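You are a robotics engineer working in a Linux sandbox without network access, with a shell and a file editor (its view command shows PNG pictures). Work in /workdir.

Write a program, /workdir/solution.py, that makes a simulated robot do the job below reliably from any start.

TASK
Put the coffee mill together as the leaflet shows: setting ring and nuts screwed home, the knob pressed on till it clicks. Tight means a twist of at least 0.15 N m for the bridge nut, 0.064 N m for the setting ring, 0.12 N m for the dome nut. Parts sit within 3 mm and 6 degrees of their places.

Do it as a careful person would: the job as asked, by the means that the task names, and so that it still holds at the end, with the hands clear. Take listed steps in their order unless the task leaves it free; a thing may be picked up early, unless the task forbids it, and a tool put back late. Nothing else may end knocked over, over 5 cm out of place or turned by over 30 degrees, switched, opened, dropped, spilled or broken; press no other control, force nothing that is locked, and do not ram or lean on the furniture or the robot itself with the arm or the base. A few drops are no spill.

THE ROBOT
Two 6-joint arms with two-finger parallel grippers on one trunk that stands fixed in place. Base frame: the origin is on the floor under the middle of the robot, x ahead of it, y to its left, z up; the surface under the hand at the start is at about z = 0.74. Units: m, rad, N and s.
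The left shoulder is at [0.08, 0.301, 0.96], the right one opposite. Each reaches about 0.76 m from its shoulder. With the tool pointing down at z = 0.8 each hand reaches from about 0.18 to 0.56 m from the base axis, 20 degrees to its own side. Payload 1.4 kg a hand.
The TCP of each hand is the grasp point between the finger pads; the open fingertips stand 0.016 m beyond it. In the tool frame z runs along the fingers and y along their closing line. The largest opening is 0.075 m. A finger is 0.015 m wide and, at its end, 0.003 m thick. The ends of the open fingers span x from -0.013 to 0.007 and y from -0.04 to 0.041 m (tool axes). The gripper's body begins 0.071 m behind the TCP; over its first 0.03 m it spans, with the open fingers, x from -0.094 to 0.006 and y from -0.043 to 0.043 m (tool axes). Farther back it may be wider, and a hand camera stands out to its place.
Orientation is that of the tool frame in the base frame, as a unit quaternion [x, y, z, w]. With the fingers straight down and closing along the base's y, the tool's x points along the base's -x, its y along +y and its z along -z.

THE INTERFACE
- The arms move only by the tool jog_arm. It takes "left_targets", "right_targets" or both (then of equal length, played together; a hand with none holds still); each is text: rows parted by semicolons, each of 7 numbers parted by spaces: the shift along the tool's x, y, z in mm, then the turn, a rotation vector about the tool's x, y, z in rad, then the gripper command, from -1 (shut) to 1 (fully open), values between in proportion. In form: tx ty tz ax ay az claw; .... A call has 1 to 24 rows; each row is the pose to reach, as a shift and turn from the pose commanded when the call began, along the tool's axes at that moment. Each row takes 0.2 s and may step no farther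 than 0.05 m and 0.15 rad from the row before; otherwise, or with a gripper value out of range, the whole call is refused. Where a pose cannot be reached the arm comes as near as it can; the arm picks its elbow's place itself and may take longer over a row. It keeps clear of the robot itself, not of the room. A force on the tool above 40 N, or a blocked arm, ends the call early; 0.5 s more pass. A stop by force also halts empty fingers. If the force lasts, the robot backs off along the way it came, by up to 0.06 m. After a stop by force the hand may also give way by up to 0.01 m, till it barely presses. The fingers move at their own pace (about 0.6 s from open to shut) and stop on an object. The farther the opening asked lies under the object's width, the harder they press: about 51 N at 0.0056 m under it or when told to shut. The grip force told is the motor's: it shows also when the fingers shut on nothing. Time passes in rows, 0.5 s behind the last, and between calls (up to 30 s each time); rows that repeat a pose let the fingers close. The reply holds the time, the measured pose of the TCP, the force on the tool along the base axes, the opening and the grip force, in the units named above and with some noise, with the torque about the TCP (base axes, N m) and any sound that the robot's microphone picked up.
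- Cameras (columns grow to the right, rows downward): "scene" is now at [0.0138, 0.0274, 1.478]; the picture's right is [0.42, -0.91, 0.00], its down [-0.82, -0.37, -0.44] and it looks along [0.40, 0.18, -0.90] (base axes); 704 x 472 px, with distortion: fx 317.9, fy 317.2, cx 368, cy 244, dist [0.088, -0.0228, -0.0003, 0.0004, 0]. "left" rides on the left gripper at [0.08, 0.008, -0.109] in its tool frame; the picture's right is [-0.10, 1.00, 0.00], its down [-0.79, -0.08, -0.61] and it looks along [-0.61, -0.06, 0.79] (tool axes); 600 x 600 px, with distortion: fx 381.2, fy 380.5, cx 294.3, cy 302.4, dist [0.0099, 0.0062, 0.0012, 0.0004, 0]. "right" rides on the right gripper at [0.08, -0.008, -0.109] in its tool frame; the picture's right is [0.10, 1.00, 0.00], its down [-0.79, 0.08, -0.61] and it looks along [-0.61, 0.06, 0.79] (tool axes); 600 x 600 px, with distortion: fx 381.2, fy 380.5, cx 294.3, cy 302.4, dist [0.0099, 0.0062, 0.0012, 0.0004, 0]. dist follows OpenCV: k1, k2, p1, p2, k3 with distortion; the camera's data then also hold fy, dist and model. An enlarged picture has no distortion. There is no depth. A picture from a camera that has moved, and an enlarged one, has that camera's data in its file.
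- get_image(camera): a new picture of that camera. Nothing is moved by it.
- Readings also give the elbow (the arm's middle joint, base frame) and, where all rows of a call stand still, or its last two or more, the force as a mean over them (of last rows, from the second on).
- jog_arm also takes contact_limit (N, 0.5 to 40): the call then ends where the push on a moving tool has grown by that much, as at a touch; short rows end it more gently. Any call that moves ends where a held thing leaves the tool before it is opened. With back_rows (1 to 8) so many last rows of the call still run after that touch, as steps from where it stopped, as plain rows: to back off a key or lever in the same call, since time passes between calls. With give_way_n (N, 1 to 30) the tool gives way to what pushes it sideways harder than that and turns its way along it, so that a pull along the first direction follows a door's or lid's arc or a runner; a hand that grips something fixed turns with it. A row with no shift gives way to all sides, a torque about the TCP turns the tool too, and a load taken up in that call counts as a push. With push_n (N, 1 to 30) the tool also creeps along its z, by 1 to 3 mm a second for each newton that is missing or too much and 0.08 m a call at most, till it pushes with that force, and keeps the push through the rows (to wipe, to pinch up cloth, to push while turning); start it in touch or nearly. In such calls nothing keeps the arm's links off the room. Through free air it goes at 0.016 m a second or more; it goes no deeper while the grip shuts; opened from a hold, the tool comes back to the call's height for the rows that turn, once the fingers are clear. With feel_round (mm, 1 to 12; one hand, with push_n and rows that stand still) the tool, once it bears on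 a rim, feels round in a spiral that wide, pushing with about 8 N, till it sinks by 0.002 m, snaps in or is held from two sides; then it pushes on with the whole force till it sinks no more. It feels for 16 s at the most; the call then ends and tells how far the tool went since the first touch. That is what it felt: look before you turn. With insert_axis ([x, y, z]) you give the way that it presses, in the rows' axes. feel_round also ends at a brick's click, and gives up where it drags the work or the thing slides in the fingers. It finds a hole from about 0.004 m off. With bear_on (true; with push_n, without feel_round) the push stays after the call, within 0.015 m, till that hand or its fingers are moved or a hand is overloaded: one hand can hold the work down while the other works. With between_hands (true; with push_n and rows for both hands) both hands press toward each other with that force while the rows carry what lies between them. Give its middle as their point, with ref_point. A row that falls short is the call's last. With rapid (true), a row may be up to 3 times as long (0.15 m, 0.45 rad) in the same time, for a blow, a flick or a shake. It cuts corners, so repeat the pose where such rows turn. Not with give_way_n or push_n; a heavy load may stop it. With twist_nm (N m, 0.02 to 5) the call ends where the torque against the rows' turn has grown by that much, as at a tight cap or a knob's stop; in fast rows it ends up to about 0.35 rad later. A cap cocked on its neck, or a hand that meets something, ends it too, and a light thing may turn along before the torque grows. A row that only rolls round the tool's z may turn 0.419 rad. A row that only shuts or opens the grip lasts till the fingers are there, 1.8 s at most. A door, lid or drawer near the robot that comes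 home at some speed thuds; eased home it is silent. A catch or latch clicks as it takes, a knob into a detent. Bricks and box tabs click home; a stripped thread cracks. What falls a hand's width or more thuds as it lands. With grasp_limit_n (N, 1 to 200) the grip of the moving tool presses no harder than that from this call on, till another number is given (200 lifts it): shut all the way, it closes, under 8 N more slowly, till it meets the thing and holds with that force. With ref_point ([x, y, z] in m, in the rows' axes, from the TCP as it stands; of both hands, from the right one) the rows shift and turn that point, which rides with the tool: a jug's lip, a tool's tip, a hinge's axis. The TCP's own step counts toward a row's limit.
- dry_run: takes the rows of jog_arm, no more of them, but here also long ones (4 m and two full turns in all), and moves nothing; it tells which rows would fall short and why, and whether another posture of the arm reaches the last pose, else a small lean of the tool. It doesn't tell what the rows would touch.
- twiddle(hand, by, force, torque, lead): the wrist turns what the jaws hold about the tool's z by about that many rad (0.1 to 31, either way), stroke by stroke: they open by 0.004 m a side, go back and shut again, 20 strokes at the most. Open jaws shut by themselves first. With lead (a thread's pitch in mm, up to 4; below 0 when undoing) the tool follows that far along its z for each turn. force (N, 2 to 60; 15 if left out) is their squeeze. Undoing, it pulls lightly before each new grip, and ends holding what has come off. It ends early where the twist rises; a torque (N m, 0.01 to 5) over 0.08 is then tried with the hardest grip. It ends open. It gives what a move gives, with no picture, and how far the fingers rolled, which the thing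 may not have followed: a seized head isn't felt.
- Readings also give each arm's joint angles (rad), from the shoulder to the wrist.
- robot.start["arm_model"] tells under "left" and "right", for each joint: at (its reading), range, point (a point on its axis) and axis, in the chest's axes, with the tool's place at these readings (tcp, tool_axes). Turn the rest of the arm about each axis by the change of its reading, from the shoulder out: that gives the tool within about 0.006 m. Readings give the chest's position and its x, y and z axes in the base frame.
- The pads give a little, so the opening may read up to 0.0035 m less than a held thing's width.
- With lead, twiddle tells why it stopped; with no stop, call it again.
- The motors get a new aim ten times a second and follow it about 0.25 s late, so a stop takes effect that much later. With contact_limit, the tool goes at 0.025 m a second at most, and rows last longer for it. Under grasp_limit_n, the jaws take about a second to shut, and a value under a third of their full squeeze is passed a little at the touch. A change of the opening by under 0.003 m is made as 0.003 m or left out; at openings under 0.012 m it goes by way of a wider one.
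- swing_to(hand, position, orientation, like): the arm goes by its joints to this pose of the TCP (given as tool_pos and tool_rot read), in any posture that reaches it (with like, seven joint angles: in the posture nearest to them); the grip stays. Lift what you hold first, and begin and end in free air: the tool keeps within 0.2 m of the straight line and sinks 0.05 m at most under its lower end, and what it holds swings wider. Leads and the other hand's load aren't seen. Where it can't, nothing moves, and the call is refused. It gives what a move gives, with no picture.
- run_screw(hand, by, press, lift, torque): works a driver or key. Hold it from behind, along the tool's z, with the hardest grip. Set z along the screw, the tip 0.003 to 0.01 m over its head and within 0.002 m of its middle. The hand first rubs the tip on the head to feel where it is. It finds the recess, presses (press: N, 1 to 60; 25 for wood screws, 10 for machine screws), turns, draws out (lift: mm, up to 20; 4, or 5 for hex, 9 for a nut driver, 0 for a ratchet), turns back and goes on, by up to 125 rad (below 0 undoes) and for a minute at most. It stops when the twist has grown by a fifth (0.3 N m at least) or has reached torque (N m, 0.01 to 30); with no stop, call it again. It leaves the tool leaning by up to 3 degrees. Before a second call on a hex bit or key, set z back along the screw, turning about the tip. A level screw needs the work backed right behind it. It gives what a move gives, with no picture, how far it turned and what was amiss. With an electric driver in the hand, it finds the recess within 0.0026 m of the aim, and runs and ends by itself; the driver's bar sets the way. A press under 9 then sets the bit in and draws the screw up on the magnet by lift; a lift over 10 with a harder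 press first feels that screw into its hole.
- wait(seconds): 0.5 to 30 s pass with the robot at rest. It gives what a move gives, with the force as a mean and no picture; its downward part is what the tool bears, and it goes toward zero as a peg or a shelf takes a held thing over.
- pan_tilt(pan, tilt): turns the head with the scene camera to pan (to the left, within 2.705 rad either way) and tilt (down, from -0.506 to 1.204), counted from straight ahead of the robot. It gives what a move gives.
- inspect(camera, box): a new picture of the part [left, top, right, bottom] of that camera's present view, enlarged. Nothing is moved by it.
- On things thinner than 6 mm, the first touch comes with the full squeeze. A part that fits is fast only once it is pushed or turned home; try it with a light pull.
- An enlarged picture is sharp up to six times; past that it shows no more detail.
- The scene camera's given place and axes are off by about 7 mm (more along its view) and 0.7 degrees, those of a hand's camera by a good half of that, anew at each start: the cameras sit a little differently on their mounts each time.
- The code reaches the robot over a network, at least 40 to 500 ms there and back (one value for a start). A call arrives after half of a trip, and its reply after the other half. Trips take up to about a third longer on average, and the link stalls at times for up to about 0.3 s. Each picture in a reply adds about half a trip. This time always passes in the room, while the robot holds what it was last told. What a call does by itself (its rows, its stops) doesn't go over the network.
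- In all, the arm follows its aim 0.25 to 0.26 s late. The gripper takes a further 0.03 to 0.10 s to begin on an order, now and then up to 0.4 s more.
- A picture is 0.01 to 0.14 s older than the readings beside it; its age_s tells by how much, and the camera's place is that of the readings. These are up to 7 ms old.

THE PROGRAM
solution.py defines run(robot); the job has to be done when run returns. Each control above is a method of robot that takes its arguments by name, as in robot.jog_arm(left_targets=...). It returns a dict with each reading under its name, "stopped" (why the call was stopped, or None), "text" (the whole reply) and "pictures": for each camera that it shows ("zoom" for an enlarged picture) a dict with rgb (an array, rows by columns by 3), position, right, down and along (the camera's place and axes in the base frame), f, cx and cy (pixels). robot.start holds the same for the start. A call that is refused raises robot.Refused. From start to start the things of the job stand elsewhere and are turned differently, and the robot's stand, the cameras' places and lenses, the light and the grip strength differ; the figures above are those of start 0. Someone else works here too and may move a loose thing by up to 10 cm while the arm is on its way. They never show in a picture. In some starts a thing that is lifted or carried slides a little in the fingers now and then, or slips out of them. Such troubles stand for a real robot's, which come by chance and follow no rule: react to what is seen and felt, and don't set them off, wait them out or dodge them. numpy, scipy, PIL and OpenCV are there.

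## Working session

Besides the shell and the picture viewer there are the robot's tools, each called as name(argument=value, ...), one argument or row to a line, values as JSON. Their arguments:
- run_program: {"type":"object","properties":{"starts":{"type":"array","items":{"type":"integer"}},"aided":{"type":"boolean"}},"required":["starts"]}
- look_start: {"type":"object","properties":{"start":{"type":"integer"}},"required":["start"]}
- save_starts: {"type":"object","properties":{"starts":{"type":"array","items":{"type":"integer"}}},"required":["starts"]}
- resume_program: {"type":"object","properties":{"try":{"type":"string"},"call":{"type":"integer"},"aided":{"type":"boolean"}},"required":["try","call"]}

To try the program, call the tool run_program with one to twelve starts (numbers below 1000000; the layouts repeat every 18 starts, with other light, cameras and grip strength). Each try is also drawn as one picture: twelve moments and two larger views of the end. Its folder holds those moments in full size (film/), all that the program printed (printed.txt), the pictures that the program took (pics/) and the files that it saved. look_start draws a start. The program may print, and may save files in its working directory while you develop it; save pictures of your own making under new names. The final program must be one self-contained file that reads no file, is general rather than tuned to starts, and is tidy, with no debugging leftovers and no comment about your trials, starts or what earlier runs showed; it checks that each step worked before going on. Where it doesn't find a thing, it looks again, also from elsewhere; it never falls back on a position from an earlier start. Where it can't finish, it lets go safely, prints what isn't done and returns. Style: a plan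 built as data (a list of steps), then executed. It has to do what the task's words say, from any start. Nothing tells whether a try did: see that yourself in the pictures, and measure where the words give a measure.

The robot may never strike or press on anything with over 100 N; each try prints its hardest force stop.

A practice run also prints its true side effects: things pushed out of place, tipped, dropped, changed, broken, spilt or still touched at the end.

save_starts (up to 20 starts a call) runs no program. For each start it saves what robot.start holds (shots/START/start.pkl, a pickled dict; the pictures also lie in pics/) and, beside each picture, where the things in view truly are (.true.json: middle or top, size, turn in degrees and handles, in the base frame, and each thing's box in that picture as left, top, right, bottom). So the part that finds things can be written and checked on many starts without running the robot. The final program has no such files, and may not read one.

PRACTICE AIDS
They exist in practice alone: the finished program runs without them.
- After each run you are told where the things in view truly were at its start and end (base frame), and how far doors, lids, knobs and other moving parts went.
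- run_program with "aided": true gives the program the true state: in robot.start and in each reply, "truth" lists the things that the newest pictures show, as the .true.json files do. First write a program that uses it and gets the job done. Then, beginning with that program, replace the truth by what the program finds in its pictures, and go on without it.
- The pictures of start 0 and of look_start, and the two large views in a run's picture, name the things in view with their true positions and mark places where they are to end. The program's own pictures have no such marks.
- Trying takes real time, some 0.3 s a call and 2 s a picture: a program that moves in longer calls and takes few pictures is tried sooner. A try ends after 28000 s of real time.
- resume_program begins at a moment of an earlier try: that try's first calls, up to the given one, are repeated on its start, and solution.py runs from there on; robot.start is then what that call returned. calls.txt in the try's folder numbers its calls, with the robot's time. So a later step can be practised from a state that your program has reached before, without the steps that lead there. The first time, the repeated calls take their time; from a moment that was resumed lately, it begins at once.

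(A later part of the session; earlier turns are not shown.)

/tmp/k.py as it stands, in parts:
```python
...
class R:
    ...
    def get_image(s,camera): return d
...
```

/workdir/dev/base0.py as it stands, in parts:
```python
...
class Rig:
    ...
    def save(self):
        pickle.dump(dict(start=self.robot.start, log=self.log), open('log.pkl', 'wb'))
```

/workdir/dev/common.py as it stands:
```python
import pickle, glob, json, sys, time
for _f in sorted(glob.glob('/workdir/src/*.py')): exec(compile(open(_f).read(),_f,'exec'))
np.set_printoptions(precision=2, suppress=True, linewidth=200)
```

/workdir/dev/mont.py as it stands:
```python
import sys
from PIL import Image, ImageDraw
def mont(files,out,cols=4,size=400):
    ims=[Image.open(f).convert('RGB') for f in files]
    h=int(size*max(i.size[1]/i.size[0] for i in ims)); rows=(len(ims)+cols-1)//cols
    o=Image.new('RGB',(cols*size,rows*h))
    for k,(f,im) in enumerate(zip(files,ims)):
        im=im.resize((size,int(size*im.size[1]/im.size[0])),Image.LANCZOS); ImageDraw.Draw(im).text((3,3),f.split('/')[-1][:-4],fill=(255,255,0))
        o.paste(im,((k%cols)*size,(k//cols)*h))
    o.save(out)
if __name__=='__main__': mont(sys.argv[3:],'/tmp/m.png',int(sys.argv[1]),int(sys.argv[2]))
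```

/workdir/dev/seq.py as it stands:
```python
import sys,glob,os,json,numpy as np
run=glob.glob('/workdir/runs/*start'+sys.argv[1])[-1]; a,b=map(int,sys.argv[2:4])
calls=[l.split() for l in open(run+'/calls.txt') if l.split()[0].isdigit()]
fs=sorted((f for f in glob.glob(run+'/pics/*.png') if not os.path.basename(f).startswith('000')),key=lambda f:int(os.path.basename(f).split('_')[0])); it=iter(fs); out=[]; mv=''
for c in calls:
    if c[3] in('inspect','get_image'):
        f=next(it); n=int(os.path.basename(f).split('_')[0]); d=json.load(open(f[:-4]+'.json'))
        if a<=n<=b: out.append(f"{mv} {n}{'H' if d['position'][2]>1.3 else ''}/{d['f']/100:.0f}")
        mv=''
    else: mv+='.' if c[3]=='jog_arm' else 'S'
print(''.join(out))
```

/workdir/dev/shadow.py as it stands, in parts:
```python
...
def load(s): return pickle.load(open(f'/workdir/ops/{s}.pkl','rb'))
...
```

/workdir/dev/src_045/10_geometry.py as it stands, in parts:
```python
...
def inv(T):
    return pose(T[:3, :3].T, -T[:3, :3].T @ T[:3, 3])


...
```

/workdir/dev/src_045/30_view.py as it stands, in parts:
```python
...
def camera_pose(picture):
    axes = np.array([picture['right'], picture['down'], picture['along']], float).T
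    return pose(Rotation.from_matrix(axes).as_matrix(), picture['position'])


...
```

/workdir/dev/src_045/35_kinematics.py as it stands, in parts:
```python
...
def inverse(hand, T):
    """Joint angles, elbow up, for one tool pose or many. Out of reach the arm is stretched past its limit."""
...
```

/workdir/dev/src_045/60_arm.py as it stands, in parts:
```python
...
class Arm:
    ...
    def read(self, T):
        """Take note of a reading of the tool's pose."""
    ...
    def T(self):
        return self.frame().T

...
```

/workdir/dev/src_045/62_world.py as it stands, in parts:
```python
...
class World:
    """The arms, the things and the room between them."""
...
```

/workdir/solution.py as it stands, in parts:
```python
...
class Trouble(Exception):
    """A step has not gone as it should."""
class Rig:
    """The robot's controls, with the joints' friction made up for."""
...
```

```bash
cd /workdir && python3 - <<'EOF'
import glob,os,json,numpy as np,sys
from PIL import Image, ImageDraw
ends=[];thr=[]
for s in range(1024,1036):
    run=f'runs/047_start{s}'
    fs=sorted((f for f in glob.glob(run+'/pics/*.png') if not os.path.basename(f).startswith('000')),key=lambda f:int(os.path.basename(f).split('_')[0]))
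    ends.append((s,fs[-1]))
o=Image.new('RGB',(4*390,3*390))
for k,(s,f) in enumerate(ends):
    im=Image.open(f).convert('RGB').crop((60,0,540,480)).resize((390,390),Image.LANCZOS); ImageDraw.Draw(im).text((3,3),f'{s} {os.path.basename(f)}',fill=(255,255,0)); o.paste(im,((k%4)*390,(k//4)*390))
o.save('/tmp/ends.png')
o=Image.new('RGB',(4*390,3*262))
for k,s in enumerate(range(1024,1036)):
    f=sorted(glob.glob(f'runs/047_start{s}/film/*.png'))[-1]
    im=Image.open(f).convert('RGB').resize((390,262),Image.LANCZOS); ImageDraw.Draw(im).text((3,3),f'{s} {os.path.basename(f)}',fill=(255,255,0)); o.paste(im,((k%4)*390,(k//4)*262))
o.save('/tmp/ends2.png')
EOF
grep -c "stopped on its way" runs/03[5-9]_*/printed.txt runs/04*/printed.txt | grep -v ":0"; for s in 1027 1029 1031 1035; do echo $s; python3 dev/seq.py $s 700 1000; done
```

```text
runs/036_start146/printed.txt:1
runs/036_start157/printed.txt:1
runs/044_start1022/printed.txt:1
runs/047_start1028/printed.txt:1
runs/047_start1029/printed.txt:1
runs/047_start1033/printed.txt:1
1027
.. 701/8.. 704/8.. 707/11S. 710/4. 712/8..... 718/8..... 725/8............. 739/8..... 745/8..... 752/8..... 758/8..... 764/8..... 770/8...... 778/8...... 785/8...... 792/8................. 811/4 812/11S. 815/4 816/11. 818/11. 820/11. 822/11.... 827/11S.. 831/4. 833/8....... 841/8.. 844/8. 846/8.. 849/8. 851/8.. 854/8.... 860/8.. 863/8.. 866/11S...S... 875/4 876/11. 878/11. 880/11... 884/11...... 892/11S. 895/4.... 900/4 901/11S..S.. 908/4 909/11. 911/11. 913/11.. 916/11... 920/11S.. 924/4. 926/8....... 935/8.... 940/8.. 943/8. 945/8... 949/8. 951/8... 955/8.. 958/11S.S... 965/4...... 972/4.. 975/4..S. 981/4.. 984/8......... 994/8
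1029
... 703/8.. 706/11S. 709/4. 711/8...... 718/8..... 724/8..... 731/8..... 737/8...... 744/8......... 754/8......... 765/8...... 772/8..... 778/8...... 785/8........................... 814/4 815/11S..S. 821/4 822/11. 824/11. 826/11.. 829/11.. 832/11S. 835/4. 837/8....... 845/8....... 854/8... 858/8.. 861/8. 863/8... 867/8....... 875/8.. 878/8. 880/8.. 883/8.. 886/11S.. 890/4 891/11. 893/11. 895/11... 899/11......... 910/11S... 915/4. 917/8... 921/8.. 924/8....... 932/8..... 938/8. 940/8.. 943/8.. 946/11S... 951/4. 953/4. 955/4..S.. 962/4.. 965/8....... 973/8...... 980/8
1031
.............. 709/4 710/11S..S. 716/4 717/11. 719/11. 721/11. 723/11... 727/11S. 730/4. 732/8...... 740/8...... 747/8. 749/8... 753/8...... 760/8... 764/8... 768/8.. 771/11S.. 775/4 776/11. 778/11. 780/11. 782/11......... 793/11S... 798/4. 800/8..... 806/8.. 809/8. 811/8.. 814/8....... 822/8... 826/8.. 829/8.. 832/11S... 838/4. 840/4. 842/4.S.. 847/4.. 850/8...... 857/8...... 864/8...... 872/8...... 879/8...... 886/8...... 893/8...... 900/8..... 906/8.......... 918/4 919/11..S...S... 931/4 932/11. 934/11. 936/11.. 939/11..... 946/11S.. 950/4. 952/8..... 958/8.. 961/8....... 969/8... 973/8.. 976/8.. 979/11S. 982/4. 984/8..... 990/8
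1035
....... 707/8...... 715/8....... 723/8....... 731/8...... 739/8...... 746/8...... 753/8......... 764/8....... 772/8...... 779/8............... 796/4 797/11S..S.. 804/4 805/11. 807/11. 809/11.. 812/11... 816/11S... 821/4. 823/8.. 826/8.. 829/8. 832/8. 834H/17. 836/8..... 842/8... 846/8.. 849/8.. 852/8.. 855/8..... 861/8. 863/8....... 871/8.. 874/11S... 880/4 881/11. 883/11. 885/11... 889/11.... 894/11S.. 898/4.... 903/4 904/11S..S... 912/4 913/11. 915/11. 917/11.. 920/11.... 926/11S. 929/4. 931/8..... 937/8.. 940/8.. 943/8.. 946/11S..S... 954/4.... 959/4.. 962/4..S.. 969/4.. 972/8.......... 983/8........... 995/8
```

View /tmp/ends.png

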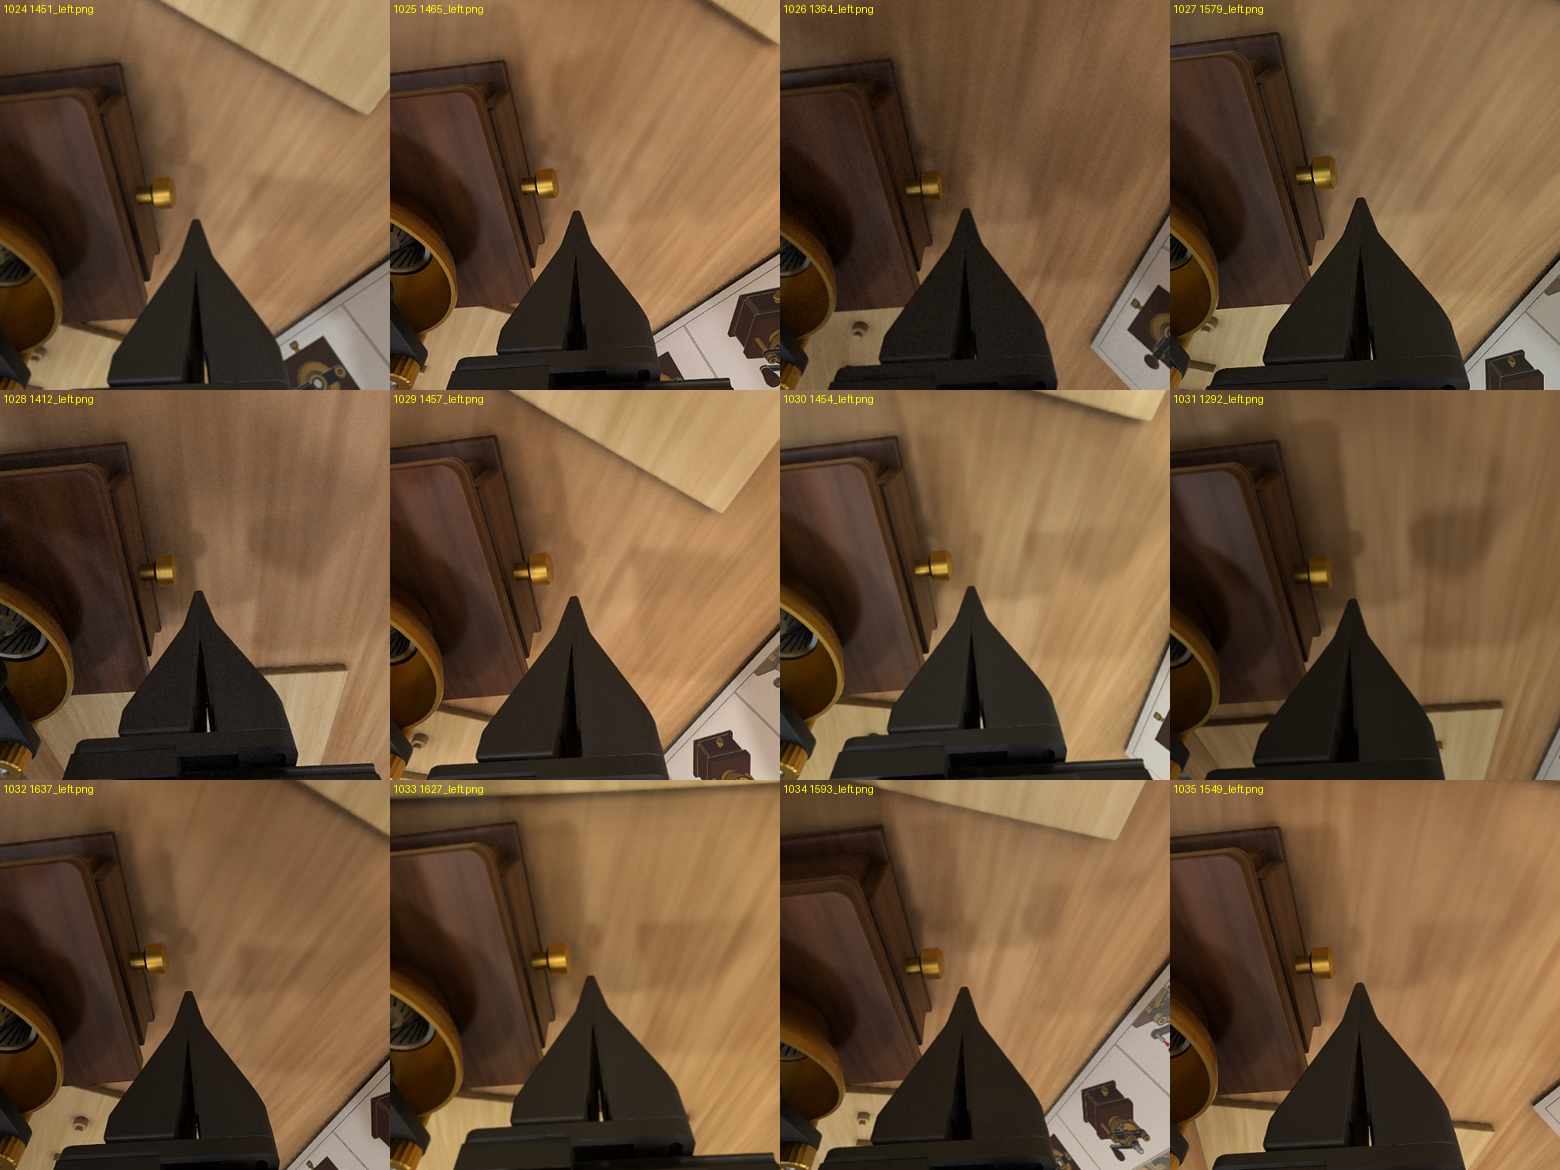

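View /tmp/ends2.png

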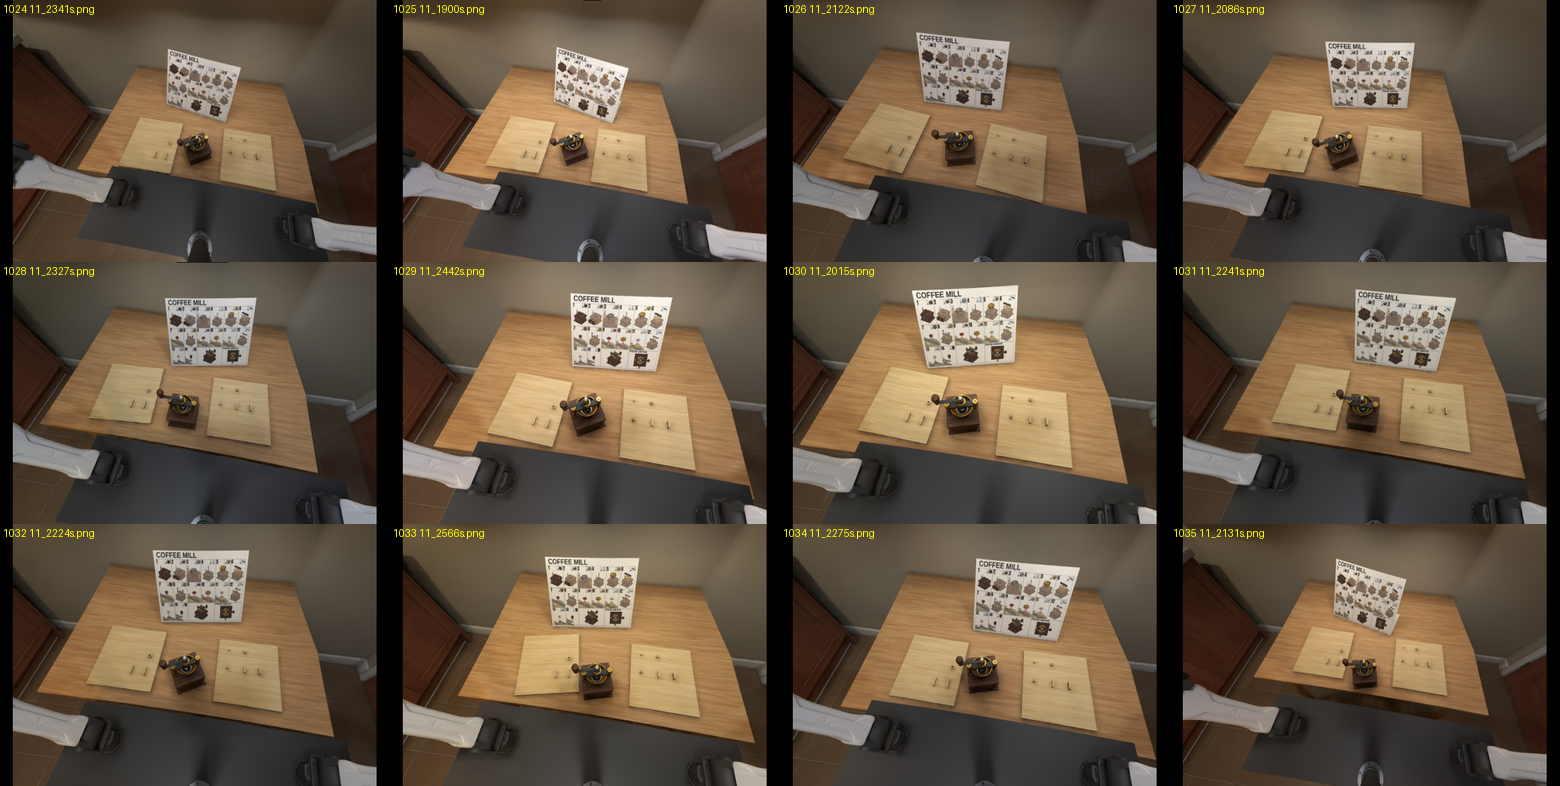

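```bash
cd /workdir && python3 dev/mont.py 4 380 runs/047_start1027/pics/866_zoom.png runs/047_start1029/pics/886_zoom.png runs/047_start1031/pics/771_zoom.png runs/047_start1035/pics/874_zoom.png; grep -B3 -A3 "stopped on its way" runs/036_start146/printed.txt runs/036_start157/printed.txt | cut -c1-420; python3 dev/seq.py 1028 30 560; echo; python3 dev/seq.py 1029 30 560; echo;  python3 dev/seq.py 1033 880 1250
```

```text
runs/036_start146/printed.txt:313 FAILED 7 bridge the left arm was stopped on its way
runs/036_start146/printed.txt-316 cpu 56 t 500.0
--
runs/036_start157/printed.txt:282 FAILED 5 spindle the left arm was stopped on its way
runs/036_start157/printed.txt-284 cpu 107 t 495.1
 30H/16 31H/16S.. 37/4 38/7S..S.. 48/4 49/8S. 53/4 54/7. 56/7. 58/6.. 62/6......... 74/6S. 78/4.... 84/4 85/7S. 90/4 91/7. 93/7. 95/7... 100/6......... 112/6S.. 117/4.... 123/4 124/7S.. 129/4 130/7. 132/7. 134/7... 139/6....... 148/6S.. 153/4. 155/6....... 164/6.... 169/6.. 172/6. 175/6 176/6 177/6.... 183/6..S. 188/4...S. 195/4S. 199/4 200/11. 202/11. 204/11.. 208/11........ 217/11S. 221/4.... 226/4 227/11S.. 232/4 233/11. 235/11. 237/11. 239/11...... 246/11S... 253/4. 255/8.... 260/8... 264/8.... 270/8... 274/8.. 277/11S.. 282/4 283/11. 285/11. 287/11.. 290/11......... 301/11S.. 305/4. 307/8.. 311/8....... 319/8.... 324/8.. 327/8.. 330/11S. 334/4 335/11. 337/11. 339/11...... 346/10... 350/10S.. 355/4. 357/8...... 364/8.. 368/8.. 371/8....... 379/8.. 382/8.. 385/11S.. 390/4 391/7. 393/7. 395/7.... 400/6....... 408/6S. 412/4. 414/6...... 421/6... 425/6.. 428/6.... 433/6.. 436/6.. 440/7S.. 444/4 445/11. 447/11. 449/11... 454/11.... 459/11S.. 463/4. 465/8.. 468/8... 473/8. 475/8.. 478/8.. 481/8.. 484/8.. 487/11S..S. 494/4 495/11. 497/11. 499/11.. 502/11......... 512/11S.. 517/4....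 522/4 523/11S. 526/4 527/11. 529/11. 531/11.... 536/11....... 544/11S.. 549/4. 551/8.. 554/8.. 557/11

 30H/16 31H/16 32H/16S.. 38/4 39/7S..S.. 49/4 50/8S..S.. 59/4 60/7S..S. 69/4 70/7. 72/7. 74/6. 77/6......... 88/6S.. 93/4.... 99/4 100/7S... 107/4 108/7. 110/7. 112/6. 115/6... 119/6S.. 124/4. 126/6...... 134/6 135/6 136/6... 141/6. 143/6....... 151/6.. 155/6.... 161/6..S. 166/4...S. 173/4...S. 180/4S.. 184/4 185/11. 188/11. 190/11.. 193/11.. 196/11S... 202/4. 204/8...... 212/8.. 215/8.. 218/11S. 221/4 222/11. 225/11. 227/11.. 230/11.. 233/11S.. 238/4. 240/8....... 248/8....... 257/8.. 260/8. 262/8.. 265/8.. 268/11S. 272/4 273/11. 275/11. 277/10. 279/10.. 282/10S.. 287/4. 289/8.. 292/8.. 295/8. 297/8.. 300/8.. 304/11S. 307/4 308/7. 310/7. 312/7.. 315/6..... 321/6S.. 326/4. 328/6. 330/6.. 333/6 334/6.. 338/6.. 341/7S..S. 348/4 349/11. 351/11. 353/11.... 358/11...... 365/11S. 369/4. 371/8... 375/8. 377/8.. 380/8.. 383/8.. 386/8.. 390/8.. 393/11S..S.. 401/4 402/11S..S. 409/4.. 412/11.......S..S 425H/4 426H/16 427H/16 428H/16 429H/16 430H/16 431H/16 432H/16 433H/16 434H/16 435H/16 436H/16 437H/16 438H/16 439H/16 440H/16 441H/16 442H/16 443H/16 444H/16 445H/16S... 451/4 452/11. 454/11. 456/11.... 461/11... 465/11S... 471/4. 473/8. 475/8.. 478/8.. 481/11S.. 485/4. 487/8....... 496/8..... 502/8..... 508/8...... 516/8............. 530/8..... 536/8..... 543/8..... 549/8..... 555/8

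.. 880/8... 884/8.. 887/8.. 890/8.. 893/8.. 896/11S. 899/4 900/11S..S 906H/3 907H/16 908H/16 909H/16 910H/16 911H/16 912H/16 913H/16 914H/16 915H/16 916H/16 917H/16 918H/16 919H/16 920H/16 921H/16 922H/16 923H/16 924H/16 925H/16 926H/16S. 929/4 930/11. 932/11. 934/11.. 937/11......... 947/11S... 952/4. 954/8. 956/8.. 959/8....... 967/8....... 976/8. 978/8.. 981/8.. 984/11S....S...S... 999/4...... 1006/4.. 1009/4..S.. 1015/4.. 1018/8...... 1025/8...... 1032/8...... 1039/8...... 1046/8...... 1053/8...... 1061/8...... 1068/8...... 1075/8....... 1083/8...... 1090/8...... 1097/8...... 1104/8....... 1112/8...... 1120/8..... 1126/8.................... 1147/8...... 1154/8................................ 1188/8...... 1195/8........................... 1223/4 1224/11S..S..S... 1235/4 1236/11. 1239/11. 1241/11.. 1244/11.. 1247/11
```

View /tmp/m.png

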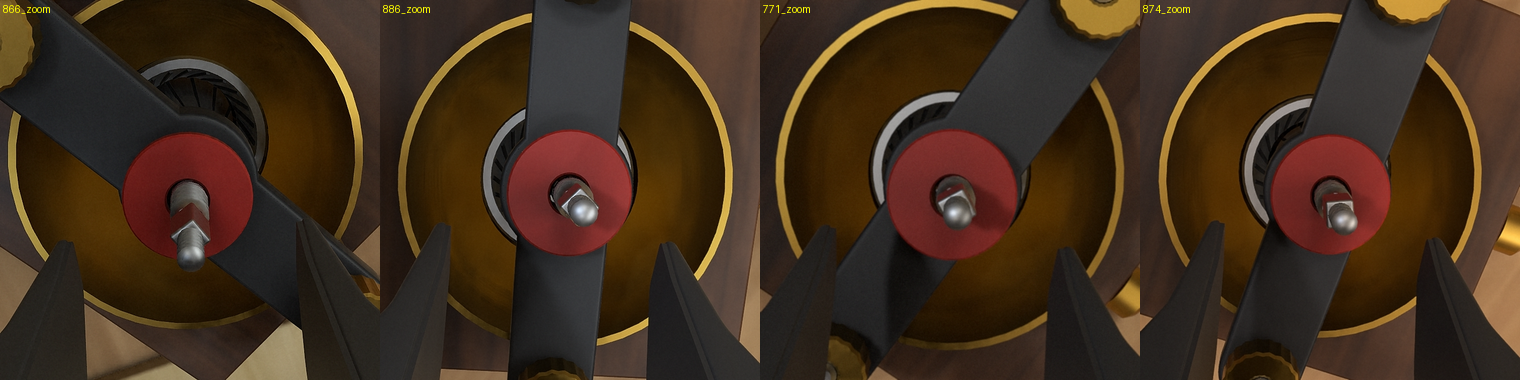

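```bash
cd /workdir && ls runs/036_start146 runs/036_start157; cat > /tmp/t.py <<'EOF'
import sys,glob,os,json,numpy as np
exec(open('/workdir/dev/common.py').read())
def show(s,a,b,hand):
    run=sorted(glob.glob('/workdir/runs/*start'+s))[-1]
    calls=[l.split() for l in open(run+'/calls.txt') if l.split()[0].isdigit()]
    fs=sorted((f for f in glob.glob(run+'/pics/*.png') if not os.path.basename(f).startswith('000')),key=lambda f:int(os.path.basename(f).split('_')[0])); it=iter(fs); n=0; t=0
    mount=World(pickle.load(open('/workdir/shots/1015/start.pkl','rb'))).arms[hand].mount
    for c in calls:
        e=''
        if c[3] in('inspect','get_image'):
            f=next(it); n=int(os.path.basename(f).split('_')[0]); d=json.load(open(f[:-4]+'.json')); T=camera_pose(d)@inv(mount); e=f'{os.path.basename(f)} {T[:3,3]*1e3} q {inverse(hand,T)}'
        if a<=n<=b: print(c[0],c[1],f'{float(c[1])-t:.1f}',' '.join(c[3:]),e)
        t=float(c[1])
show(*[int(x) if i in(1,2) else x for i,x in enumerate(sys.argv[1:])])
EOF
python3 /tmp/t.py 1033 984 999 right | head -20; echo; python3 /tmp/t.py 1022 1093 1103 left | head -14; echo; python3 /tmp/t.py 1029 338 348 left; echo; python3 /tmp/t.py 1029 393 409 left
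```

```text
runs/036_start146:
calls.pkl
calls.txt
ck
film
film.png
log.txt
ov
printed.txt
snap
solution.py

runs/036_start157:
calls.pkl
calls.txt
ck
film
film.png
log.txt
ov
printed.txt
snap
solution.py
922 1463.2 0.3 inspect 984_zoom.png [322.8   56.38 925.86] q [ 1.1   0.55  1.38  1.14  0.18 -1.87]
923 1466.5 3.3 swing_to 
924 1479.4 12.9 jog_arm 
925 1485.0 5.6 jog_arm 
926 1486.6 1.6 jog_arm 
927 1487.9 1.3 jog_arm 
928 1488.9 1.0 swing_to 
929 1505.8 16.9 jog_arm 
930 1511.4 5.6 jog_arm 
931 1513.2 1.8 jog_arm 
932 1516.3 3.1 swing_to 
933 1524.1 7.8 jog_arm 
934 1526.8 2.7 jog_arm 
935 1528.0 1.2 jog_arm 
936 1528.3 0.3 get_image 999_right.png [330.51  37.77 912.71] q [ 0.55  0.47  2.4  -1.17 -1.16 -0.23]
937 1529.6 1.3 jog_arm 
938 1530.7 1.1 jog_arm 
939 1531.7 1.0 jog_arm 
940 1532.8 1.1 jog_arm 
941 1533.8 1.0 jog_arm 

1033 1381.0 1.5 inspect 1093_zoom.png [350.59 137.25 937.93] q [-0.51  0.4   1.51  1.22  0.    0.01]
1034 1388.5 7.5 jog_arm 
1035 1389.5 1.0 jog_arm 
1036 1392.4 2.9 swing_to 
1037 1397.9 5.5 jog_arm 
1038 1399.0 1.1 jog_arm 
1039 1399.8 0.8 swing_to 
1040 1404.7 4.9 jog_arm 
1041 1405.7 1.0 jog_arm 
1042 1405.7 0.0 get_image 1103_right.png [331.62 138.07 922.36] q [-1.05  0.75  1.73  2.01 -1.21 -3.08]
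1043 1406.7 1.0 jog_arm 
1044 1407.5 0.8 jog_arm 
1045 1409.0 1.5 jog_arm 

300 467.2 0.3 inspect 338_zoom.png [342.6   83.72 861.39] q [-0.7   0.53  1.63  0.96  0.01  0.37]
301 469.0 1.8 jog_arm 
302 471.1 2.1 jog_arm 
303 471.4 0.3 inspect 341_zoom.png [340.89  85.56 888.31] q [-0.7   0.49  1.57  1.06  0.    0.37]
304 473.2 1.8 swing_to 
305 489.4 16.2 jog_arm 
306 495.1 5.7 jog_arm 
307 496.1 1.0 swing_to 
308 501.6 5.5 jog_arm 
309 501.9 0.3 get_image 348_right.png [ 489.27 -154.7   802.24] q [-0.91  1.5   0.24  1.72 -0.23  0.51]

352 554.8 0.3 inspect 393_zoom.png [352.94  73.61 901.95] q [-0.73  1.03  0.73  1.76 -0.11  0.19]
353 557.1 2.3 swing_to 
354 574.3 17.2 jog_arm 
355 576.7 2.4 jog_arm 
356 577.8 1.1 swing_to 
357 583.8 6.0 jog_arm 
358 585.0 1.2 jog_arm 
359 585.4 0.4 get_image 401_left.png [219.52 184.1  787.25] q [-0.2   0.34  2.44  0.56  0.29 -0.92]
360 585.9 0.5 inspect 402_zoom.png [219.52 184.1  787.25] q [-0.2   0.34  2.44  0.56  0.29 -0.92]
361 609.1 23.2 swing_to 
362 611.0 1.9 jog_arm 
363 612.2 1.2 jog_arm 
364 636.2 24.0 swing_to 
365 637.3 1.1 jog_arm 
366 637.6 0.3 get_image 409_left.png [180.32 153.13 785.53] q [-0.25  0.47  2.48  0.54  0.52 -0.92]
367 638.9 1.3 jog_arm 
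368 639.9 1.0 jog_arm 
```

```bash
cd /workdir && for s in 146 157; do grep -n "out of reach\|stopped\|Stopped" runs/036_start$s/log.txt | head -5 | cut -c1-700; done; grep -l "out of reach" runs/03[5-8]_*/log.txt | head -20; cat src/35_kinematics.py | sed -n 1,140p
```

```text
560: 291  465.3    jog_arm {'left hand out of reach, approached as far as the arm can': "row 11 (row 11: the arm would meet the robot's body; short by 0.005 m and 0.07 rad)"}
561: 292  466.6 TROUBLE the left arm was stopped on its way
563: 294  468.9    jog_arm {'left hand out of reach, approached as far as the arm can': "row 1 (row 1: the arm would meet the robot's body; short by 0.005 m and 0.035 rad)"}
564: 295  470.2 TROUBLE the left arm was stopped on its way
566: 297  472.5    jog_arm {'left hand out of reach, approached as far as the arm can': "row 1 (row 1: the arm would meet the robot's body; short by 0.005 m and 0.035 rad)"}
440: 260  413.1    jog_arm {'left hand out of reach, approached as far as the arm can': "row 17 (row 17: the arm would meet the robot's body; short by 0.007 m and 0.017 rad)"}
441: 261  414.3 TROUBLE the left arm was stopped on its way
443: 263  425.3    jog_arm {'left hand out of reach, approached as far as the arm can': "row 5 (row 5: the arm would meet the robot's body; short by 0.005 m and 0.017 rad)"}
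444: 264  426.5 TROUBLE the left arm was stopped on its way
448: 266  435.1    jog_arm {'left hand out of reach, approached as far as the arm can': "row 2 (row 2: the arm would meet the robot's body; short by 0.006 m and 0.192 rad)"}
runs/036_start146/log.txt
runs/036_start148/log.txt
runs/036_start149/log.txt
runs/036_start157/log.txt
runs/038_start184/log.txt
# ---------------------------------------------------------------- the arm's geometry

SIDES = {'left': -1.0, 'right': 1.0}
UPPER_ARM, FOREARM, WRIST = 0.264, np.array([-0.06, 0.245]), 0.074
TCP = np.array([0.044, 0.0, 0.1663])
LIMITS = np.array([(-1.9, 1.9), (-0.7, 2.05), (0.45, 2.8), (-1.535, 1.535), (-1.535, 1.535), (-2.059, 2.059)])


def foot(hand):
    return np.array([0.06, -0.3 * SIDES[hand], 0.96])


def about(axis, angles):
    """Rotations about x, y or z (0, 1, 2) by each of the angles."""
    i, j = (axis + 1) % 3, (axis + 2) % 3
    R = np.zeros(np.shape(angles) + (3, 3))
    R[..., axis, axis] = 1
    R[..., i, i] = R[..., j, j] = np.cos(angles)
    R[..., j, i] = np.sin(angles)
    R[..., i, j] = -R[..., j, i]
    return R


def skeleton(hand, q):
    """The tool's pose, and a point on each joint's axis with the axis itself."""
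    links = ((0, 0, 0), (0.02, 0, 0), (0, 0, UPPER_ARM), (FOREARM[0], 0, FOREARM[1]), (0, 0, WRIST), (0, 0, 0))
    R, p, points, axes = np.eye(3), foot(hand), [], []
    for link, axis, value in zip(links, (2, 1, 1, 1, 0, 2), q):
        p = p + R @ link
        R = R @ about(axis, value)
        points.append(p)
        axes.append(R[:, axis])
    return pose(R, p + R @ TCP), np.array(points), np.array(axes)


def forward(hand, q):
    return skeleton(hand, q)[0]


def jacobian(hand, q):
    T, points, axes = skeleton(hand, q)
    return np.vstack([np.cross(axes, T[:3, 3] - points).T, axes.T])


def inverse(hand, T):
    """Joint angles, elbow up, for one tool pose or many. Out of reach the arm is stretched past its limit."""
    R = T[..., :3, :3]
    wrist = T[..., :3, 3] - R @ TCP - foot(hand)
    yaw = np.arctan2(wrist[..., 1], wrist[..., 0])
    R = about(2, -yaw) @ R
    pitch = np.arctan2(R[..., 0, 2], R[..., 2, 2]) % (2 * np.pi)
    out = np.hypot(wrist[..., 0], wrist[..., 1]) - 0.02 - WRIST * np.sin(pitch)
    up = wrist[..., 2] - WRIST * np.cos(pitch)
    fore = norm(FOREARM)
    bend = np.arccos(np.clip((out ** 2 + up ** 2 - UPPER_ARM ** 2 - fore ** 2) / (2 * UPPER_ARM * fore), -1, 1))
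    shoulder = np.arctan2(out, up) - np.arctan2(fore * np.sin(bend), UPPER_ARM + fore * np.cos(bend))
    elbow = bend - np.arctan2(*FOREARM)
    return np.stack([yaw, shoulder, elbow, pitch - shoulder - elbow, -np.arcsin(np.clip(R[..., 1, 2], -1, 1)),
                     np.arctan2(R[..., 1, 0], R[..., 1, 1])], -1)


def leeway(q):
    """How far the joints are from their limits."""
    return np.minimum(q - LIMITS[:, 0], LIMITS[:, 1] - q).min(-1)


def joint_angles(hand, readings):
    """The joints' readings, counted alike for both arms."""
    yaw, shoulder, _, elbow, pitch, sway, roll = readings
    side = SIDES[hand]
    return np.array([side * yaw, shoulder, elbow, pitch, side * (sway - np.pi / 2), side * roll])


def weight_torques(hand, q):
    """What the links' weight does to each joint (N m)."""
    T, points, axes = skeleton(hand, q)
    centres = np.array([points[0], points[1:3].mean(0), points[2:4].mean(0), points[4], points[5],
                        apply(T, (-0.035, 0, -0.09))])
    weights = -9.81 * np.array([0, 1.47, 0.98, 0.47, 0.4, 0.8])[:, None] * UP
    return np.array([axes[j] @ np.cross(centres[j:] - points[j], weights[j:]).sum(0) for j in range(6)])
```

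```bash
cd /workdir && cat src/42_hand.py; sed -n 1,135p src/87_screw.py
```

```text
# ---------------------------------------------------------------- the hand and what it takes up (tool axes)

TIP, WIDEST, MOTOR = 0.016, 0.075, 0.062
# The way from the hand's camera to the fingertips.
SIGHT = np.array([-0.555, 0.0, 0.832])
# Sections of a finger in mm: z, far edge, near edge, inner bevel, thickness at the near and far edge, bevel's start.
FINGER = np.array([(-71, -94, 7.2, 5, 25, 25, -17), (-60, -94, 7.2, 5, 25, 25, -17), (-52, -73, 7.8, 4.7, 21.4, 23.2, -17),
                   (-41, -50, 7.2, 2.6, 18.5, 19.5, -14), (-28, -36.8, 7.2, 2.2, 13, 13.7, -8.3),
                   (-11, -25.6, 6.8, 1.2, 6.3, 6.3, 0.3), (0, -19, 6.5, 0.5, 4.8, 4.5, 5.9),
                   (14.8, -6.3, 6.4, 0.7, 2.2, 2.2, 6), (16, -3.5, 4.8, 0.1, 1.3, 1.8, 3.5)], float)
# Boxes (low and high corner): palm, wrist motors, the camera's strut, the camera.
HOUSINGS = np.array([[(-95, -45, -101), (7, 45, -71)], [(-76, -32, -200), (-12, 32, -101)],
                     [(-20, -15, -130), (80, 15, -104)], [(70, -24, -135), (103, 24, -101)]]) * MM
PLATE = Shape([('black', block(-100, 158, -435, 435, 803, 866))])
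PALM = Shape([('black', block(-95, 8, -58, 58, -101, -68))])
SHELL = Shape([('black', block(*(box / MM).T.ravel())) for box in HOUSINGS])
LINKS = [(radius, Shape([('black', lathe([(0, -40), (radius / MM, -40), (radius / MM, length / MM + 40),
                                          (0, length / MM + 40)], 8))]))
         for radius, length in ((0.05, UPPER_ARM), (0.045, norm(FOREARM)), (0.042, WRIST), (0.04, MOTOR))]


def link_ends(hand, q):
    """The ends of the upper arm, the forearm, the wrist and the motor that stands out from it."""
    _, points, axes = skeleton(hand, q)
    return zip(points[1:5], [*points[2:5], points[4] - MOTOR * axes[4]])


def fingers_shape(opening):
    sections = [np.array([(far, 0), (start, 0), (near, bevel), (near, thick), (far, thick_far)]) + (0, opening / 2 / MM)
                for _, far, near, bevel, thick, thick_far, start in FINGER]
    return Shape([('black', capped(*(level((s * (1, side))[::side], z) for s, z in zip(sections, FINGER[:, 0]))))
                  for side in (-1, 1)])


def box_distance(points, low, high):
    return np.linalg.norm(np.maximum(np.maximum(low - points, points - high), 0), axis=-1)


def finger_distance(points, opening):
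    """About how far points (tool axes) are from the fingers."""
    x, y, z = points.T
    far, thick = (np.interp(z, FINGER[:, 0] * MM, FINGER[:, k] * MM) for k in (1, 5))
    across = np.abs(y) - opening / 2
    outside = [np.maximum(z - TIP, -0.071 - z), np.maximum((far - x) * 0.72, x - 0.007),
               np.maximum(-across, (across - thick) * 0.95)]
    return np.linalg.norm(np.maximum(outside, 0), axis=0) + np.minimum(np.max(outside, 0), 0)


def hand_corners(opening):
    """Points on the fingers' edges, and the corners of the housings."""
    z = np.array([16, 14.8, 8, 0, -11, -28, -44, -60])
    far, near, thick = (np.interp(z, FINGER[:, 0], FINGER[:, k]) for k in (1, 2, 5))
    fingers = [np.c_[x, side * (opening / 2 / MM + y), z] * MM for x in (far, near) for y in (0 * z, thick) for side in (-1, 1)]
    boxes = [(x, y, z) for box in HOUSINGS for x in box[:, 0] for y in box[:, 1] for z in box[:, 2]]
    return np.vstack(fingers), np.array(boxes)


def off_body(hand, q, opening):
    """How much nearer the robot lets a hand come to its plate, its mast and the arm's own shoulder."""
    (T, points, _), (fingers, boxes) = skeleton(hand, q), hand_corners(opening)
    gaps = [box_distance(apply(T, np.vstack([fingers, boxes[:16]])), PLATE.low, PLATE.high).min() - 0.002]
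    for top, radius in ((points[1] + 0.016 * UP, 0.046), ((-0.03, 0, 1.4), 0.045)):
        post = apply(inv(T), np.linspace(top, (*top[:2], PLATE.high[2]), 20))
        gaps += [box_distance(post, *box).min() - radius for box in HOUSINGS]
    return min(gaps)
# ---------------------------------------------------------------- turning things on their axis

class Turning:
    """The left hand stands upright over a step's axis, its fingertips at a height, and turns what it pinches there."""

    def __init__(self, mill, step, body, width, tips):
        self.mill, self.rig, self.eyes, self.world, self.step = mill, mill.rig, mill.eyes, mill.world, step
        self.arm, self.helper = self.world.arms['left'], self.world.arms['right']
        self.body, self.width, self.opening, self.tips = body, width, width + 0.010, tips
        self.engaged, self.higher = [], 0.0
        T = self.tool(0)
        self.rolls = np.arange(-24, 25) * 0.1 - inverse(self.arm.hand, T)[5]
        self.tools = np.array([T @ turn(z=roll) for roll in self.rolls])
        self.reached = np.array([leeway(self.arm.solve(tool)) > 0.08 for tool in self.tools])
        things = self.world.obstacles(self.arm, mill.case, arms=False)
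        self.reached = self.clear_of(things[things[:, 2] > T[2, 3] - TIP + 0.003])
        self.first, self.last = self.widest(self.reached)

    def tool(self, roll):
        """The tool's pose at this roll, which counts clockwise."""
        place = self.mill.place(self.step, self.tips()) @ shift(z=TIP + self.higher)
        return pose(swing(UP, place[:3, 2]) @ DOWN[:3, :3], place[:3, 3]) @ turn(z=roll)

    def clear_of(self, obstacles):
        """Which rolls are reached with the hand clear of these obstacles."""
        def clear(tool):
            fingers, rest = self.world.clearance(self.arm.hand, tool, self.opening, obstacles, floor=False)
            return fingers > 0.0025 and rest > 0.012
        return np.array([reached and clear(tool) for tool, reached in zip(self.tools, self.reached)])

    def widest(self, free):
        """The ends of the longest stroke within the free rolls."""
        runs = [list(rolls) for good, rolls in itertools.groupby(range(len(free)), free.__getitem__) if good]
        best = max(runs, key=len, default=[0])
        return self.rolls[best[0]], self.rolls[best[-1]]

    def rolled(self):
        middle = (self.first + self.last) / 2
        return middle + yaw_of(inv(self.tool(middle)) @ self.arm.T)

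    def roll(self, to, pitch=0.0, pace=1.7):
        """Turn about the axis. Where the robot will not go, the strokes are cut short from then on."""
        now = self.rolled()
        rolls = np.linspace(now, to, int(abs(to - now)) + 2)[1:]
        whole = self.rig.glide(self.arm, *(self.tool(roll) @ shift(z=pitch * abs(roll - now) / (2 * np.pi)) for roll in rolls),
                               pace=pace, rapid=pace > 1)
        if self.rig.fell_short():
            within = min if to > now else max
            self.first, self.last = [within(end, self.rolled() - 0.15 * np.sign(to - now)) for end in (self.first, self.last)]
        return whole

    def come_down(self, roll):
        if abs(self.last - self.first) < 0.5:
            raise Trouble(f'the {self.body.name} is out of reach')
        self.rig.travel(self.arm, self.arm.nearest(shift(z=0.035) @ self.tool(roll)), self.opening)
        self.mill.expect(self.eyes.look(self.arm), self.world[self.step.name])
        self.engaged.append((self.arm, self.opening))
        self.rig.glide(self.arm, self.tool(roll), pace=0.3)

    def look(self):
        body = self.world[self.step.name]
        self.mill.on_axis(self.step, 0.8 * MM)
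        self.mill.case.unsettle((0.5 * MM, 0.5 * MM, 0), (0, 0, 0.008))
        self.eyes.take_in(self.eyes.picture(self.arm.hand, apply(body.T, body.shape.corners), 300))

    def regrip(self, roll, *squeezes):
        """Take hold anew at this roll. Fingers that shut on something wider than the part try again higher up."""
        rig, arm = self.rig, self.arm
        for _ in range(3):
            if not arm.asked:
                rig.grip(arm, self.opening, relaxed=True)
                self.roll(roll)
            self.look()
            roll = np.clip(roll, *sorted((self.first, self.last)))
            rig.settle(arm, self.tool(roll), tolerances=(1.5 * MM, 1.5 * MM, 1.3 * MM, 0.03, 0.03, 0.06))
            for squeeze in squeezes:
                rig.grip(arm, 0.0, squeeze)
            if arm.opening < self.width - 0.0045:
                raise Lost(self.body, 'is not between the fingers')
            if arm.opening < max(self.width, 0.008) + 0.002:
                return
            self.higher += 0.002
        raise Trouble(f'the fingers shut on something wider than the {self.body.name}')

    def end_at(self, roll):
        self.roll(roll, pace=0.6)
        self.rig.settle(self.arm, self.tool(roll), tolerances=(2.5 * MM, 2.5 * MM, 2.5 * MM, 0.05, 0.05, 0.012))

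    def __enter__(self):
        return self

    def __exit__(self, *_):
        for arm, opening in reversed(self.engaged):
            self.rig.grip(arm, opening, relaxed=True)
            self.rig.glide(arm, shift(z=0.042) @ arm.T, pace=0.4)

    def on_flats(self):
        return self.arm.opening < self.width - 0.0006

    def square(self, yaw):
        """Turn the spindle until its square is in line with yaw. Fingers that shut on its corners try again askew.

        They shut gently at first, as a jerk would loosen the setting ring."""
        middle = (self.first + self.last) / 2
        roll = middle + wrap(yaw_of(self.tool(middle)) - yaw, np.pi / 2)
        self.rig.park(self.helper)
        self.come_down(roll)
        for askew in (0.0, 0.7, 0.35):
            self.regrip(roll + askew * np.sign(middle - roll), 6, 200)
            if self.on_flats():
                return self.end_at(roll)
        raise Trouble('the flats of the spindle are not found')

    def swivel(self, yaw):
        """Turn the spindle until the crank points along yaw."""
        crank, middle, most = self.world['crank'], (self.first + self.last) / 2, self.last - self.first - 0.4

        def miss():
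            return np.clip(wrap(yaw_of(crank.T) - yaw), -most, most)

        self.rig.park(self.helper)
        self.come_down(middle - miss() / 2)
        self.regrip(middle - miss() / 2, 25)
        for _ in range(3):
            self.mill.sight_crank(self.arm)
            if abs(miss()) < 0.012:
                break
            before = self.rolled()
            self.end_at(np.clip(before + miss(), self.first, self.last))
            crank.respin(before - self.rolled())


# Where the other hand holds a part against the turning, how wide it is there and how far the fingers reach past it
# (mm), and their pitches (degrees).
STEADY = {'setting ring': ((0, 0, 1.5), 35.0, 4.5, (-89, -86, -83, -80)),
```

```bash
cd /workdir && cp dev/solution_045.py solution.py && cat >> solution.py <<'EOF'


# ---- temporary logging (practice only)
np.set_printoptions(precision=3, suppress=True, linewidth=200)
_follow, _travel, _carry_out = Rig.follow, Rig.travel, carry_out
EVENTS, LEADS = [], []


def follow(self, arm, path, *a, **k):
    begin = arm.q.copy()
    whole = _follow(self, arm, path, *a, **k)
    self.last = begin, np.array(path), whole, arm.lead.copy(), arm.q.copy(), self.reply
    return whole


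def travel(self, arm, q, opening=None):
    try:
        _travel(self, arm, q, opening)
        LEADS.append(np.abs(self.last[3]))
    except Trouble as trouble:
        if 'stopped' in str(trouble):
            begin, path, whole, lead, at, reply = self.last
            print('EVENT', reply['t'], arm.hand, 'load', arm.load and arm.load.name, 'whole', whole, 'stopped', reply['stopped'])
            print(' from', begin, '\n path', path, '\n at', at, 'lead', lead, 'after relax', arm.q)
            print(' ', {k: v for k, v in reply.items() if 'reach' in k or k in ('heard', arm.hand + '_force')})
            self.robot.get_image(camera='scene')
            EVENTS.append(1)
        raise


def carry_out(mill, step):
    if EVENTS or step.name == 'lock washer':
        print('largest leads after travel', np.max(LEADS, 0))
        raise Trouble('practice cut short')
    _carry_out(mill, step)


Rig.follow, Rig.travel = follow, travel
EOF
python3 -c "
exec(open('solution.py').read()); print('ok')"
```

```text
ok
```

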